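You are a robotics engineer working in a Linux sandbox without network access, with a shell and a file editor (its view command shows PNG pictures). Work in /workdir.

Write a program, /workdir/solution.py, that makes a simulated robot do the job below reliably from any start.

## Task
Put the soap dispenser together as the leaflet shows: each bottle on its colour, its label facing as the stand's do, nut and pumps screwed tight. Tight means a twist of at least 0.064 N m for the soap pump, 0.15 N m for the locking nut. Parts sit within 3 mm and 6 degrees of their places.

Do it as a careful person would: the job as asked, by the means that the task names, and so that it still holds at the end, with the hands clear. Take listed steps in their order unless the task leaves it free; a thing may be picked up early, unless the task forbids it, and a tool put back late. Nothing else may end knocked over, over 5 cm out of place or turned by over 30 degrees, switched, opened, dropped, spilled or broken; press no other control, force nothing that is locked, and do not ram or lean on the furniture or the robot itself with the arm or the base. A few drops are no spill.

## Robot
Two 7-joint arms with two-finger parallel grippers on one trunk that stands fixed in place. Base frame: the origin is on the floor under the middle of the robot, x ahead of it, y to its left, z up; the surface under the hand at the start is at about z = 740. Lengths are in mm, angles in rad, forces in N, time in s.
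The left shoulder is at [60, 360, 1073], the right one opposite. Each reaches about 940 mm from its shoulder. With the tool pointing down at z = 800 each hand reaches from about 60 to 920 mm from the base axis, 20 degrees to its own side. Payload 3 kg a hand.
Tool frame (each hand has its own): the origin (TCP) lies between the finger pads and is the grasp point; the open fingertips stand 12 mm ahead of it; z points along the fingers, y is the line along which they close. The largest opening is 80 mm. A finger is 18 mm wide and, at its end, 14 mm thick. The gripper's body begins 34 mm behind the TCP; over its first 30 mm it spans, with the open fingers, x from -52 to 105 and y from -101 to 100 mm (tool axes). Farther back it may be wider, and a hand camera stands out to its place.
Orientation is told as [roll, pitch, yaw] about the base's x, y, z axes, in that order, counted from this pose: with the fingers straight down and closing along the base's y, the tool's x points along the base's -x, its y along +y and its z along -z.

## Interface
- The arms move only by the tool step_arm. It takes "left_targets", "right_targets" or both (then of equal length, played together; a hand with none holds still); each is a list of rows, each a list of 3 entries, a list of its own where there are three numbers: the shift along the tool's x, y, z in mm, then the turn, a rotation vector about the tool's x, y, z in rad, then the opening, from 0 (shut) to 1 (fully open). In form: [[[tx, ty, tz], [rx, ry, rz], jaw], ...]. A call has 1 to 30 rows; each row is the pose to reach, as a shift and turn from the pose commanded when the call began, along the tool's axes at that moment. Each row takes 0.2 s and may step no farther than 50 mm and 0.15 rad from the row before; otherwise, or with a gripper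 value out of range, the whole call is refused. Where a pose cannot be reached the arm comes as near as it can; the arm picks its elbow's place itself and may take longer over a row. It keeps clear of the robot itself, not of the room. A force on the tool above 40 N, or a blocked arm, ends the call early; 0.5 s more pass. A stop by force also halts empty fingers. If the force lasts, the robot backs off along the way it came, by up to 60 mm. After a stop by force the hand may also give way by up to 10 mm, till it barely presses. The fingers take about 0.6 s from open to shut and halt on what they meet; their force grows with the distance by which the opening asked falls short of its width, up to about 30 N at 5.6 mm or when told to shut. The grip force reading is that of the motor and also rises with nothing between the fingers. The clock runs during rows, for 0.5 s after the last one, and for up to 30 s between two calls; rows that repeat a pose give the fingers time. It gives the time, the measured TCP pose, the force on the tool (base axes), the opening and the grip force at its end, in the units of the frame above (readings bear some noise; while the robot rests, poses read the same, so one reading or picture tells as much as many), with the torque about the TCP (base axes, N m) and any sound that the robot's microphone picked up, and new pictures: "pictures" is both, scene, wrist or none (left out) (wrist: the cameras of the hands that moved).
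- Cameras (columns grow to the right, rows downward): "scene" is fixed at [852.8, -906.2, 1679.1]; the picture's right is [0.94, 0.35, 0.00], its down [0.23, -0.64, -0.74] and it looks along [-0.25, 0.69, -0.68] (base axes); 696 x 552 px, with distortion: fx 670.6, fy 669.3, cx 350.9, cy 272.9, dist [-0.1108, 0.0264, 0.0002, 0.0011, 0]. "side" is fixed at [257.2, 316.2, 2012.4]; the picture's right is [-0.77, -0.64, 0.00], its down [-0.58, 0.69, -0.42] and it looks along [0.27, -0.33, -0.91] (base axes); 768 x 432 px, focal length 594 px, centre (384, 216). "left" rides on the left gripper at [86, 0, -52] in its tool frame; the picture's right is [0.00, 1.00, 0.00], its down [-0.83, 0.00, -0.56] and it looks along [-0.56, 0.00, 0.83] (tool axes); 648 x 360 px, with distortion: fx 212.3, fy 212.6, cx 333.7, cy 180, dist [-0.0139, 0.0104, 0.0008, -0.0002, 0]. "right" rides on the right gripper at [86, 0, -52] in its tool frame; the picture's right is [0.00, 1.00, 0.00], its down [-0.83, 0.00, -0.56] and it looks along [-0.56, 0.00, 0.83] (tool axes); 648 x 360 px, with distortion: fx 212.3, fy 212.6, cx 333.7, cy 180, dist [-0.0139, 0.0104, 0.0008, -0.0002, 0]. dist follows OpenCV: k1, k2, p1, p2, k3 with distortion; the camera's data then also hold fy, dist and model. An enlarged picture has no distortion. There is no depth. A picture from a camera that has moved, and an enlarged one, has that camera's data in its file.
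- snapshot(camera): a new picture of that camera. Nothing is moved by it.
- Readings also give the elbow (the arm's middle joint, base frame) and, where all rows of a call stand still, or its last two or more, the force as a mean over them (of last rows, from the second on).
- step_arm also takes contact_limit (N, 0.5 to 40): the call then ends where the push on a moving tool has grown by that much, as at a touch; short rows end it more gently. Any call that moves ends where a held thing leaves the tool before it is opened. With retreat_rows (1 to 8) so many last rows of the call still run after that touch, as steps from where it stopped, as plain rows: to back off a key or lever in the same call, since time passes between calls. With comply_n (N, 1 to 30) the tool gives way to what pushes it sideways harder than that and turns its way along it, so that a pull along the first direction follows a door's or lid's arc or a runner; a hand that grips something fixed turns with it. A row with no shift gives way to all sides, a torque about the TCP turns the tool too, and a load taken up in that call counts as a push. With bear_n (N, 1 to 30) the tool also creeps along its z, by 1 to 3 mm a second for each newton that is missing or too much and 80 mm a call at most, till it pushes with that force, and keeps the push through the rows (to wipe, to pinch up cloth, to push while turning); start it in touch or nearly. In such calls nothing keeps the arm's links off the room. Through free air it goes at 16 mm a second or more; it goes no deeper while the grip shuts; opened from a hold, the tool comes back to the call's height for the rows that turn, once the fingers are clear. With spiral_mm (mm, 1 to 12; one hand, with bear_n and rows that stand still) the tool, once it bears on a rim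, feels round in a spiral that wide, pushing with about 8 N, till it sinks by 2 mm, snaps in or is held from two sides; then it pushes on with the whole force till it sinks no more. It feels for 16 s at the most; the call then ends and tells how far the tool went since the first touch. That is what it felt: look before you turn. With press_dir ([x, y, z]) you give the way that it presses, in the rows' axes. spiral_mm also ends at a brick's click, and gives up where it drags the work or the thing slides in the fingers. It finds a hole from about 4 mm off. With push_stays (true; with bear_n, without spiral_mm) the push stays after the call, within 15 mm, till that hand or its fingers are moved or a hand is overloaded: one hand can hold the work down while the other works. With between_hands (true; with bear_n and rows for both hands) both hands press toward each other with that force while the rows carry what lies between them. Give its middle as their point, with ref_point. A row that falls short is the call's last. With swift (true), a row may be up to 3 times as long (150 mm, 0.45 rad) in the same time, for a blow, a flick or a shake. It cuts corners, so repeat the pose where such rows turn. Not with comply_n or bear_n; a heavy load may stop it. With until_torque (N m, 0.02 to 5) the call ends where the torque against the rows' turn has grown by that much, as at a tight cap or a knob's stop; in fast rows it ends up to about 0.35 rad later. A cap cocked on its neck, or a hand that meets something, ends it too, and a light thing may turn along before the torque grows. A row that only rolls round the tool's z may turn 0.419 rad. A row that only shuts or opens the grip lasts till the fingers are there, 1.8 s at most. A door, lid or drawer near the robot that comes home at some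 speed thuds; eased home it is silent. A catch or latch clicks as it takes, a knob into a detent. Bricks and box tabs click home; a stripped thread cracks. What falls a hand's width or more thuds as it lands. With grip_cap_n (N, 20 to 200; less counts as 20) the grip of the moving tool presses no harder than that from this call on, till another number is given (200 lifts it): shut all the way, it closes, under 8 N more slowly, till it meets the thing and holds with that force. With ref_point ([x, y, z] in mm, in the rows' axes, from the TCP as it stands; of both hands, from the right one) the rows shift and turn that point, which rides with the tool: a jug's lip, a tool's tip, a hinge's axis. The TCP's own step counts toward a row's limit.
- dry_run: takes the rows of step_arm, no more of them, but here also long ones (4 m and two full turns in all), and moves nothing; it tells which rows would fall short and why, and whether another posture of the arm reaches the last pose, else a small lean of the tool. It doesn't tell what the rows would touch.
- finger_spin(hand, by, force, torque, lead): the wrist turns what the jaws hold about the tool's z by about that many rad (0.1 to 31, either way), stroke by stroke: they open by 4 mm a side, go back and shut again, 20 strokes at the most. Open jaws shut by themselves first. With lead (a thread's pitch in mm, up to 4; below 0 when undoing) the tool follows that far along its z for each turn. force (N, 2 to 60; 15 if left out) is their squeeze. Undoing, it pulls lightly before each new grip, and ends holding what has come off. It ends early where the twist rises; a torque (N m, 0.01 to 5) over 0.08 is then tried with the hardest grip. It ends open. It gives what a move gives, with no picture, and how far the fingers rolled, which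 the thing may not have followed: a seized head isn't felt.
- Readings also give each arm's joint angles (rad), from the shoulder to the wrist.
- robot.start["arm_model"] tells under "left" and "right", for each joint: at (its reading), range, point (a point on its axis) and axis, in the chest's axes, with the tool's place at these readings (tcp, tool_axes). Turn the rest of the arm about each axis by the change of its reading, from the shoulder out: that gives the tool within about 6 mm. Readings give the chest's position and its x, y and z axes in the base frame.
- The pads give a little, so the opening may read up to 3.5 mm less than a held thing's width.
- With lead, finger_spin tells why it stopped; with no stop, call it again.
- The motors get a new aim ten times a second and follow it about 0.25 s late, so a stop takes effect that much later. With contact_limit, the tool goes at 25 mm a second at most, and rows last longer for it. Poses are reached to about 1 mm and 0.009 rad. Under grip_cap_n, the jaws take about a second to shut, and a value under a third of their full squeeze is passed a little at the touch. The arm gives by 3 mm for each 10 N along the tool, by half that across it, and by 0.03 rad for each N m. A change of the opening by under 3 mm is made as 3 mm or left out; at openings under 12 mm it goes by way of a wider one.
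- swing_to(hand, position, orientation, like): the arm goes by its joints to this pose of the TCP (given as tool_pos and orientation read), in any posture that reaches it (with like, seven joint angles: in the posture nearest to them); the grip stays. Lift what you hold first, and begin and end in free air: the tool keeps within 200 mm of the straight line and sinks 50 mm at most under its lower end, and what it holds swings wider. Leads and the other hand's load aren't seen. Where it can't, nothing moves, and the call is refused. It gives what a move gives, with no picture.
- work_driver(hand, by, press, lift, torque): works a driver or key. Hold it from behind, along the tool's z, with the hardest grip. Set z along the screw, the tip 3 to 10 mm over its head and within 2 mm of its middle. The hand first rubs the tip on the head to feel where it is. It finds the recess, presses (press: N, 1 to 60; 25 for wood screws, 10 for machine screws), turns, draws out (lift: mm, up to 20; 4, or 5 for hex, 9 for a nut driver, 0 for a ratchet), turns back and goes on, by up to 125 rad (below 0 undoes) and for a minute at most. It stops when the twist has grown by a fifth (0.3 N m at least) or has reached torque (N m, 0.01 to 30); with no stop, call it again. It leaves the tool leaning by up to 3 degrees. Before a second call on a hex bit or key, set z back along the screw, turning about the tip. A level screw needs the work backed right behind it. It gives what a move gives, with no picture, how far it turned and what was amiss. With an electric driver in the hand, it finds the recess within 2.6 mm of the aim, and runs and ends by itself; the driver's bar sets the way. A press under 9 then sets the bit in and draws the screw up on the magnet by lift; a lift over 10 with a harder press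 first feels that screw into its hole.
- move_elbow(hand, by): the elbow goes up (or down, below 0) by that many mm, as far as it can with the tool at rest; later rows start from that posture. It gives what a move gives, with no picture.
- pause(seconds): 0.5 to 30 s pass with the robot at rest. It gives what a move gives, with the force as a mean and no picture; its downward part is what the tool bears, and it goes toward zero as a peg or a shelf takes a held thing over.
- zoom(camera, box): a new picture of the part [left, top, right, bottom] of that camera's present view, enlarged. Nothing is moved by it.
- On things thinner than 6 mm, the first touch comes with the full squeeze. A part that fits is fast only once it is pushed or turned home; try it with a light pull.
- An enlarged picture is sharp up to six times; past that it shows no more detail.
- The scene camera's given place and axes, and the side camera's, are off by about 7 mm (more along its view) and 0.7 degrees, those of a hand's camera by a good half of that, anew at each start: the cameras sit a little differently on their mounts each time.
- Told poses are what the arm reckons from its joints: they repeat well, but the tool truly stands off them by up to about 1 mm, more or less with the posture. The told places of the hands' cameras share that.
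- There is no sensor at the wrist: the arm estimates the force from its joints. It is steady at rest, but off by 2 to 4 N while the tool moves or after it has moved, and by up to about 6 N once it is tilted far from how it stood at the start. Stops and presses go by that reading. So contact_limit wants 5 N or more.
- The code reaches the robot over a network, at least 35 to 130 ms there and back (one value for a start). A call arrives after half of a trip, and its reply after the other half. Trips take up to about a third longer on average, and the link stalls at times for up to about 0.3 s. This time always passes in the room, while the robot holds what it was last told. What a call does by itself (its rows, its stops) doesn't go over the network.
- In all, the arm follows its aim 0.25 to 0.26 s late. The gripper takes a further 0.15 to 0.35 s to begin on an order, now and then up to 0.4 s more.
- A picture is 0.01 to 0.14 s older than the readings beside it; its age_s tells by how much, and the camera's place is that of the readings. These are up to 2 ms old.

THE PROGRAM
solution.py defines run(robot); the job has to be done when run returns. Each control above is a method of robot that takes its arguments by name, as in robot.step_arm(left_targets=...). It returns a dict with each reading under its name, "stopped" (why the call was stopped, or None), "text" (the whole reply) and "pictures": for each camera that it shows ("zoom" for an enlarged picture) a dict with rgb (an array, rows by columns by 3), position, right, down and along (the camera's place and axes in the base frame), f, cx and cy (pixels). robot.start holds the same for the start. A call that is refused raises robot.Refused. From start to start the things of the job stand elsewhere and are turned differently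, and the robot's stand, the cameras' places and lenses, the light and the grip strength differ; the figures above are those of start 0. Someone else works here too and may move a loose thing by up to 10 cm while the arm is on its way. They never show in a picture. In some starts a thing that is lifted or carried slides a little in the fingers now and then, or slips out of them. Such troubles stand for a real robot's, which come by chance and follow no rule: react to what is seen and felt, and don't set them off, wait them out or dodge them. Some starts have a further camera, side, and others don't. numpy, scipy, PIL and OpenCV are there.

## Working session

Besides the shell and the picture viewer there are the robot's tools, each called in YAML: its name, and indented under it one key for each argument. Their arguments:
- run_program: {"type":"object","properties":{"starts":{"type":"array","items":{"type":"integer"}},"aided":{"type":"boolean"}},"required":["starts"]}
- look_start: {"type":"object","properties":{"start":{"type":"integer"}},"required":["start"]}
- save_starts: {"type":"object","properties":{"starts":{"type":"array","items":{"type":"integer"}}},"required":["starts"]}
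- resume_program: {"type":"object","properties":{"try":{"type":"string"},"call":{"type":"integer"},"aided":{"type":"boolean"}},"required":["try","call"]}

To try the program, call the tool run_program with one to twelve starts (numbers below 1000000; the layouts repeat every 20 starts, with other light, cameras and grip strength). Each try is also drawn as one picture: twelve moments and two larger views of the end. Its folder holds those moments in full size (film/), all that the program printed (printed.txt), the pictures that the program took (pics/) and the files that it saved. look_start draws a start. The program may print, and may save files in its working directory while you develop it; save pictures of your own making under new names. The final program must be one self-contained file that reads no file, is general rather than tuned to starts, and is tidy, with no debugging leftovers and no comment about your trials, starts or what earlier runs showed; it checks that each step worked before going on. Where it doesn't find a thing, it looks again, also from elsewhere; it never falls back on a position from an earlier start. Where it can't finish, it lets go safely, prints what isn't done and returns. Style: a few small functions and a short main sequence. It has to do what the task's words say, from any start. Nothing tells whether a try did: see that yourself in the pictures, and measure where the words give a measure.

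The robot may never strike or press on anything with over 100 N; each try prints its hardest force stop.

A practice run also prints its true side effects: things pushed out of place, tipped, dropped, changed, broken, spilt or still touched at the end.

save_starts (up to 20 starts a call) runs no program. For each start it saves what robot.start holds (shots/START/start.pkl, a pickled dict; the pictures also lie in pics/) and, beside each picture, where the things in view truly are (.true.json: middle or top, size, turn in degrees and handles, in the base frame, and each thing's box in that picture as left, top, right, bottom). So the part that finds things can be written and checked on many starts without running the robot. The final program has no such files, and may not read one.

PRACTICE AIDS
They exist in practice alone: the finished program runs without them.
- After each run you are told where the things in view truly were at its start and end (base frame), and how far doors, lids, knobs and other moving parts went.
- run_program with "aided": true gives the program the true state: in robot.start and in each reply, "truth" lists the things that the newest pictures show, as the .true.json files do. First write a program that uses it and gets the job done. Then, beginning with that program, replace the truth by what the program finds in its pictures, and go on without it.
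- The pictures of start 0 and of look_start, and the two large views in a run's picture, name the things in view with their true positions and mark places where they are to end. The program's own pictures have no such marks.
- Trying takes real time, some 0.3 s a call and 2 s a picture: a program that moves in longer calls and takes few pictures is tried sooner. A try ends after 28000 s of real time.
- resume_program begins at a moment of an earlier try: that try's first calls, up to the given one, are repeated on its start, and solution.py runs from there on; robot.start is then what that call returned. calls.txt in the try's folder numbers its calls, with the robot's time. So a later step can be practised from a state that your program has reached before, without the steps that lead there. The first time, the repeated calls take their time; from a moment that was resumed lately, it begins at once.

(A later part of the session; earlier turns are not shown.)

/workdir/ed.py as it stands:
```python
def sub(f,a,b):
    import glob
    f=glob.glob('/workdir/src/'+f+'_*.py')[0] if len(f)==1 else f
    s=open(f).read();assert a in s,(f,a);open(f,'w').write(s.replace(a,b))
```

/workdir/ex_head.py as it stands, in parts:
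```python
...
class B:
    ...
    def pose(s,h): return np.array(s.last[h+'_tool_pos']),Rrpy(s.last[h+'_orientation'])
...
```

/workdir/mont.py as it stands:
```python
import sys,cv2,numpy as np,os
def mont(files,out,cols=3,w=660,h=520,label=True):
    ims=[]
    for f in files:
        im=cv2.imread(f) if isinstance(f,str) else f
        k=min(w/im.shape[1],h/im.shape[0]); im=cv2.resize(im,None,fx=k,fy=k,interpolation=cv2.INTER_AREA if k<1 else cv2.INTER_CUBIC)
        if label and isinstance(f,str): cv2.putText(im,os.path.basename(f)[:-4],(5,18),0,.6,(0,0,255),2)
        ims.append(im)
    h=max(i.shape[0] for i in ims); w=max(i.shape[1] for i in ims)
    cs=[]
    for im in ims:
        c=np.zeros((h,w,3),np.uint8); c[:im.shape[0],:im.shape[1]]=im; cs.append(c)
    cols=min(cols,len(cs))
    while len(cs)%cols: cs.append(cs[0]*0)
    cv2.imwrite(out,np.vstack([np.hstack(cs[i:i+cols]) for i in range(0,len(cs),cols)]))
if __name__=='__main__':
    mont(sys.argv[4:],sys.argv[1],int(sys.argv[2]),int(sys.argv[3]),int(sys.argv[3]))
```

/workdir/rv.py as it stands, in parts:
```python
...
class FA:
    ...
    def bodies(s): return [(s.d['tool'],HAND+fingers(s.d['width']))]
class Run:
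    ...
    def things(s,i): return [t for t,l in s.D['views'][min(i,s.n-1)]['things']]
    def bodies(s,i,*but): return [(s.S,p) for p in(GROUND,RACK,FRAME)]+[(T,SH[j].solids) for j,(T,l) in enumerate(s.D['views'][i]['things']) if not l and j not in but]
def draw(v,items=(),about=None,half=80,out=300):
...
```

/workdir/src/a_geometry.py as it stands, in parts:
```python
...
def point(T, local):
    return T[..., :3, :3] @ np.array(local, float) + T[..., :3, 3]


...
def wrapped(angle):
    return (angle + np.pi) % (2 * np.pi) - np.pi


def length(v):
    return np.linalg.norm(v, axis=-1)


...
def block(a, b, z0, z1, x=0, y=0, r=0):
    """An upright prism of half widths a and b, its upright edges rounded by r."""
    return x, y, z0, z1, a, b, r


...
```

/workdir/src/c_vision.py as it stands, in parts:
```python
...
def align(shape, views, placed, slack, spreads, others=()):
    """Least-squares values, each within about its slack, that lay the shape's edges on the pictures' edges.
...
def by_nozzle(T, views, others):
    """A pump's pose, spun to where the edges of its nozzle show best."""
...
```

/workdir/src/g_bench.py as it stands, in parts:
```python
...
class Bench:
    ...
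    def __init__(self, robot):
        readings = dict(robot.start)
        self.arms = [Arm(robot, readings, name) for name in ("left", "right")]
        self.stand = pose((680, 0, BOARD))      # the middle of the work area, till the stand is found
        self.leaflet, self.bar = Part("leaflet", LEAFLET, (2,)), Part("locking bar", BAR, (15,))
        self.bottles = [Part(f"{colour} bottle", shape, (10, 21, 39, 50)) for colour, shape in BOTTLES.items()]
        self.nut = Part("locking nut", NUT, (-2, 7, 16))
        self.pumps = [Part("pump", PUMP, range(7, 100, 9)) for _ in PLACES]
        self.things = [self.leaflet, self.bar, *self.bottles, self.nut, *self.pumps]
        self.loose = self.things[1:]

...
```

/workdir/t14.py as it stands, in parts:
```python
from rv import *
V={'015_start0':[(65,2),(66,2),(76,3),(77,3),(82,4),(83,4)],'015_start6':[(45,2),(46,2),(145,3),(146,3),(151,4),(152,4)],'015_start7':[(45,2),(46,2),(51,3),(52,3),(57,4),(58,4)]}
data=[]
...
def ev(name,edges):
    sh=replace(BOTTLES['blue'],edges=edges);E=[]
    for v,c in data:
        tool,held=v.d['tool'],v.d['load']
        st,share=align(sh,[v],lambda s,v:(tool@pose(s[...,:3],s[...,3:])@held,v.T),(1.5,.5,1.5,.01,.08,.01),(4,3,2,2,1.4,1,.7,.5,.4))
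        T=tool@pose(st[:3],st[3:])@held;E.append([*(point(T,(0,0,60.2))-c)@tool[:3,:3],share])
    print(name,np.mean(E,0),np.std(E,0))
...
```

View /workdir/o.png

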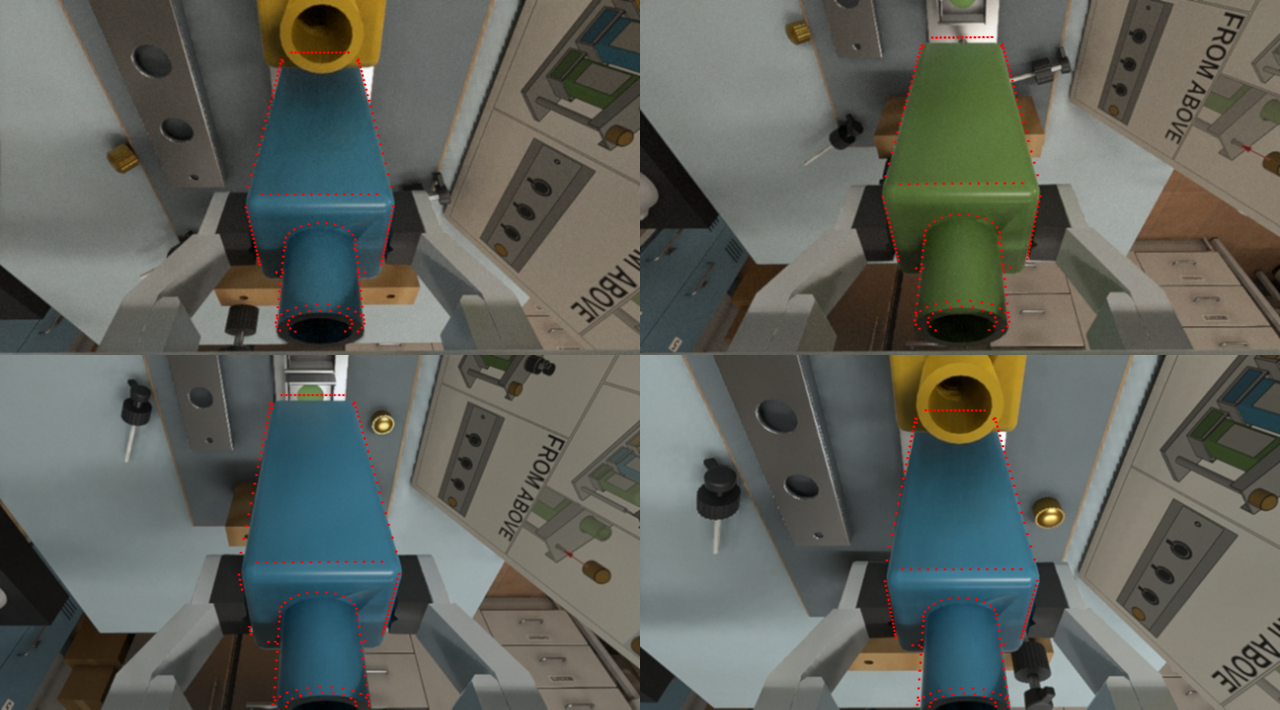

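```bash
cd /workdir && cat > t15.py <<'EOF'
from t14 import *
for a,b,top,r in((21,3,98,5),(20.7,3,98,4.5),(20.5,3,98,4),(20.5,2,98,4),(20.5,4,98,4),(20.5,3,99,4),(20.3,3,98.5,4),(20.3,2,98.5,3),(20,1,99,3)): ev((a,b,top,r),[block(a,a,b,top,r=r),NECK,rod(8,121,121)])
EOF
python3 t15.py
```

```text
(21, 3, 98, 5) [-1.39  0.06 -0.54  0.61] [0.74 0.34 0.41 0.06]
(20.7, 3, 98, 4.5) [-0.79  0.05 -0.87  0.6 ] [0.82 0.34 0.43 0.07]
(20.5, 3, 98, 4) [-0.56  0.07 -1.13  0.6 ] [0.93 0.36 0.45 0.07]
(20.5, 2, 98, 4) [-0.57  0.08 -1.16  0.6 ] [0.97 0.36 0.46 0.07]
(20.5, 4, 98, 4) [-0.44  0.07 -1.11  0.6 ] [0.9  0.35 0.45 0.07]
(20.5, 3, 99, 4) [-0.38  0.04 -0.88  0.61] [0.82 0.33 0.49 0.06]
(20.3, 3, 98.5, 4) [ 0.06  0.05 -1.25  0.6 ] [1.09 0.34 0.47 0.07]
(20.3, 2, 98.5, 3) [-0.23  0.05 -1.24  0.62] [0.7  0.33 0.49 0.06]
(20, 1, 99, 3) [-1.21 -0.03 -1.29  0.6 ] [1.84 0.6  0.69 0.06]
```

```bash
cd /workdir && python3 - <<'EOF'
from ed import sub
sub('b','edges=[block(21, 21, 0.5, 98, r=3)','edges=[block(20.5, 20.5, 3, 99, r=4)')
EOF
cat > t15.py <<'EOF'
from rv import *
V={'015_start0':[125,126],'015_start6':[163,164],'015_start7':[73,78,79]}
data=[]
for r,l in V.items():
    R=Run(r)
    for i in l:
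        v=R[i];t=[t for t in v.d['truth'] if 'locking nut' in t['name']][0];data.append((v,np.array(t['centre'])))
def ev(name,edges):
    sh=replace(NUT,edges=edges);E=[]
    for v,c in data:
        tool,held=v.d['tool'],v.d['load']
        st,share=align(sh,[v],lambda s,v:(tool@pose(s[...,:3],s[...,3:])@held,v.T),(1.5,.5,1.5,.01,.08,.01),(4,3,2,2,1.4,1,.7,.5,.4))
        T=tool@pose(st[:3],st[3:])@held;E.append([*(point(T,(0,0,8.5))-c)@tool[:3,:3],share])
    print(name,np.mean(E,0),np.std(E,0))
for e in((12.2,0,15),(12,0,15),(11.8,0,15),(11.8,0,14),(12,0,14),(11.6,0,14),(11.8,0,16)): ev(e,[rod(*e)])
R=Run('015_start6');ims=[draw(v,[(NUT,pose(c-8.5*Z))],c,20,320) for v,c in data[:7:2]]
P=[((175,176),124),((177,178),124),((179,180),126),((198,199),148),((200,201),147),((208,209),143),((210,211),141)]
def which(i): return [j for j in(6,7,8) if R.things(i+1)[j][2,2]>.99 and R.things(i+1)[j][2,3]>780 and length(R.things(i+1)[j][:2,3]-R[i].d['tool'][:2,3])<40][0]
for e in(block(6,3.5,109,114,-16),block(6,4.3,108,115,-16),block(6,4.3,108.5,114,-16,r=1),block(6,4,109,115,-16),block(6,4.5,111.5,111.5,-16),block(6,4.3,107,114,-16)):
    NOZZLE=replace(NOZZLE,edges=[e],solids=PUMP_SOLIDS[:-1]+[e]);o=[]
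    for p,y in P:
        j=which(p[1]);T=by_nozzle(R.things(p[1]+1)[j],[R[i] for i in p],R.bodies(p[1],j));o.append(np.degrees(wrapped(np.arctan2(T[1,0],T[0,0])-np.radians(y+90))))
    print(e,np.round(o))
for i in(177,178,198,209):
    T=R.things(i+1)[which(i)];T=pose(T[:3,3],np.radians({177:124,178:124,198:148,209:143}[i]+90)*Z);ims.append(draw(R[i],[],point(T,(0,0,105)),30,320))
cv2.imwrite('o.png',np.vstack([np.hstack(ims[:4]),np.hstack(ims[4:])]))
EOF
python3 t15.py
```

```text
(12.2, 0, 15) [-1.81  0.14  0.75  0.61] [0.41 0.25 0.61 0.04]
(12, 0, 15) [-1.08  0.14  0.26  0.6 ] [0.33 0.26 0.57 0.04]
(11.8, 0, 15) [-0.44  0.15 -0.19  0.6 ] [0.28 0.28 0.54 0.04]
(11.8, 0, 14) [ 0.72  0.13 -1.51  0.59] [0.3  0.26 0.66 0.04]
(12, 0, 14) [ 0.33  0.15 -1.4   0.62] [0.42 0.25 0.54 0.04]
(11.6, 0, 14) [ 0.3   0.05 -0.78  0.55] [0.75 0.29 0.43 0.06]
(11.8, 0, 16) [-1.53  0.15  1.3   0.57] [0.29 0.29 0.63 0.05]
(-16, 0, 109, 114, 6, 3.5, 0) [ 5.  1.  3. -0.  2.  0. -4.]
(-16, 0, 108, 115, 6, 4.3, 0) [ 5.  1.  3. -0.  2.  0. -4.]
(-16, 0, 108.5, 114, 6, 4.3, 1) [ 5.  1.  3. -0.  2.  0. -4.]
(-16, 0, 109, 115, 6, 4, 0) [ 5.  1.  3. -0.  2.  0. -4.]
(-16, 0, 111.5, 111.5, 6, 4.5, 0) [ 5.  1.  3. -0.  2.  0. -4.]
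(-16, 0, 107, 114, 6, 4.3, 0) [ 5.  1.  3. -0.  2.  0. -4.]
```

View /workdir/o.png

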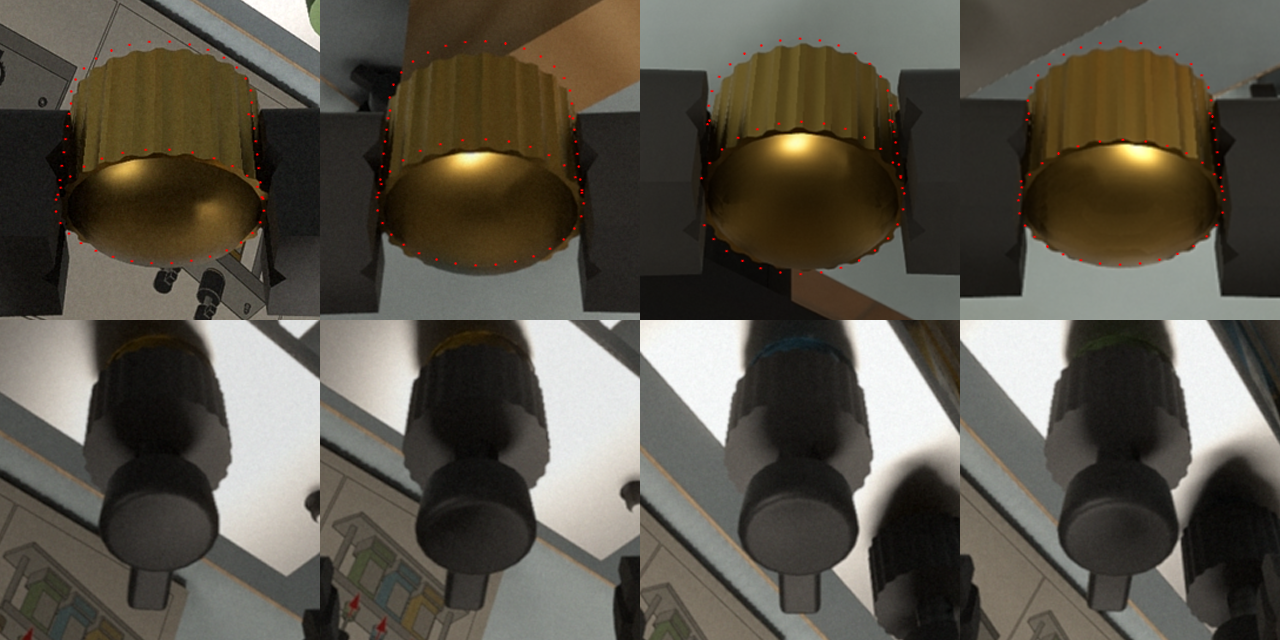

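```bash
cd /workdir && sed -i 's/^    NOZZLE=replace/    import rv;rv.NOZZLE=replace/; /^for e in((12.2/d' t15.py && python3 t15.py
```

```text
(-16, 0, 109, 114, 6, 3.5, 0) [ 5.  1.  3. -0.  2.  0. -4.]
(-16, 0, 108, 115, 6, 4.3, 0) [36.  2.  2. -0.  0.  0. -5.]
(-16, 0, 108.5, 114, 6, 4.3, 1) [ 6.  2.  4. -1.  3. -0. -4.]
(-16, 0, 109, 115, 6, 4, 0) [ 2.  2.  1. -0.  0.  0. -5.]
(-16, 0, 111.5, 111.5, 6, 4.5, 0) [ -1. -99.   8. 107.   7. 116.  -2.]
(-16, 0, 107, 114, 6, 4.3, 0) [-10.   2.   4.  -0.   3.  -0.  -4.]
```

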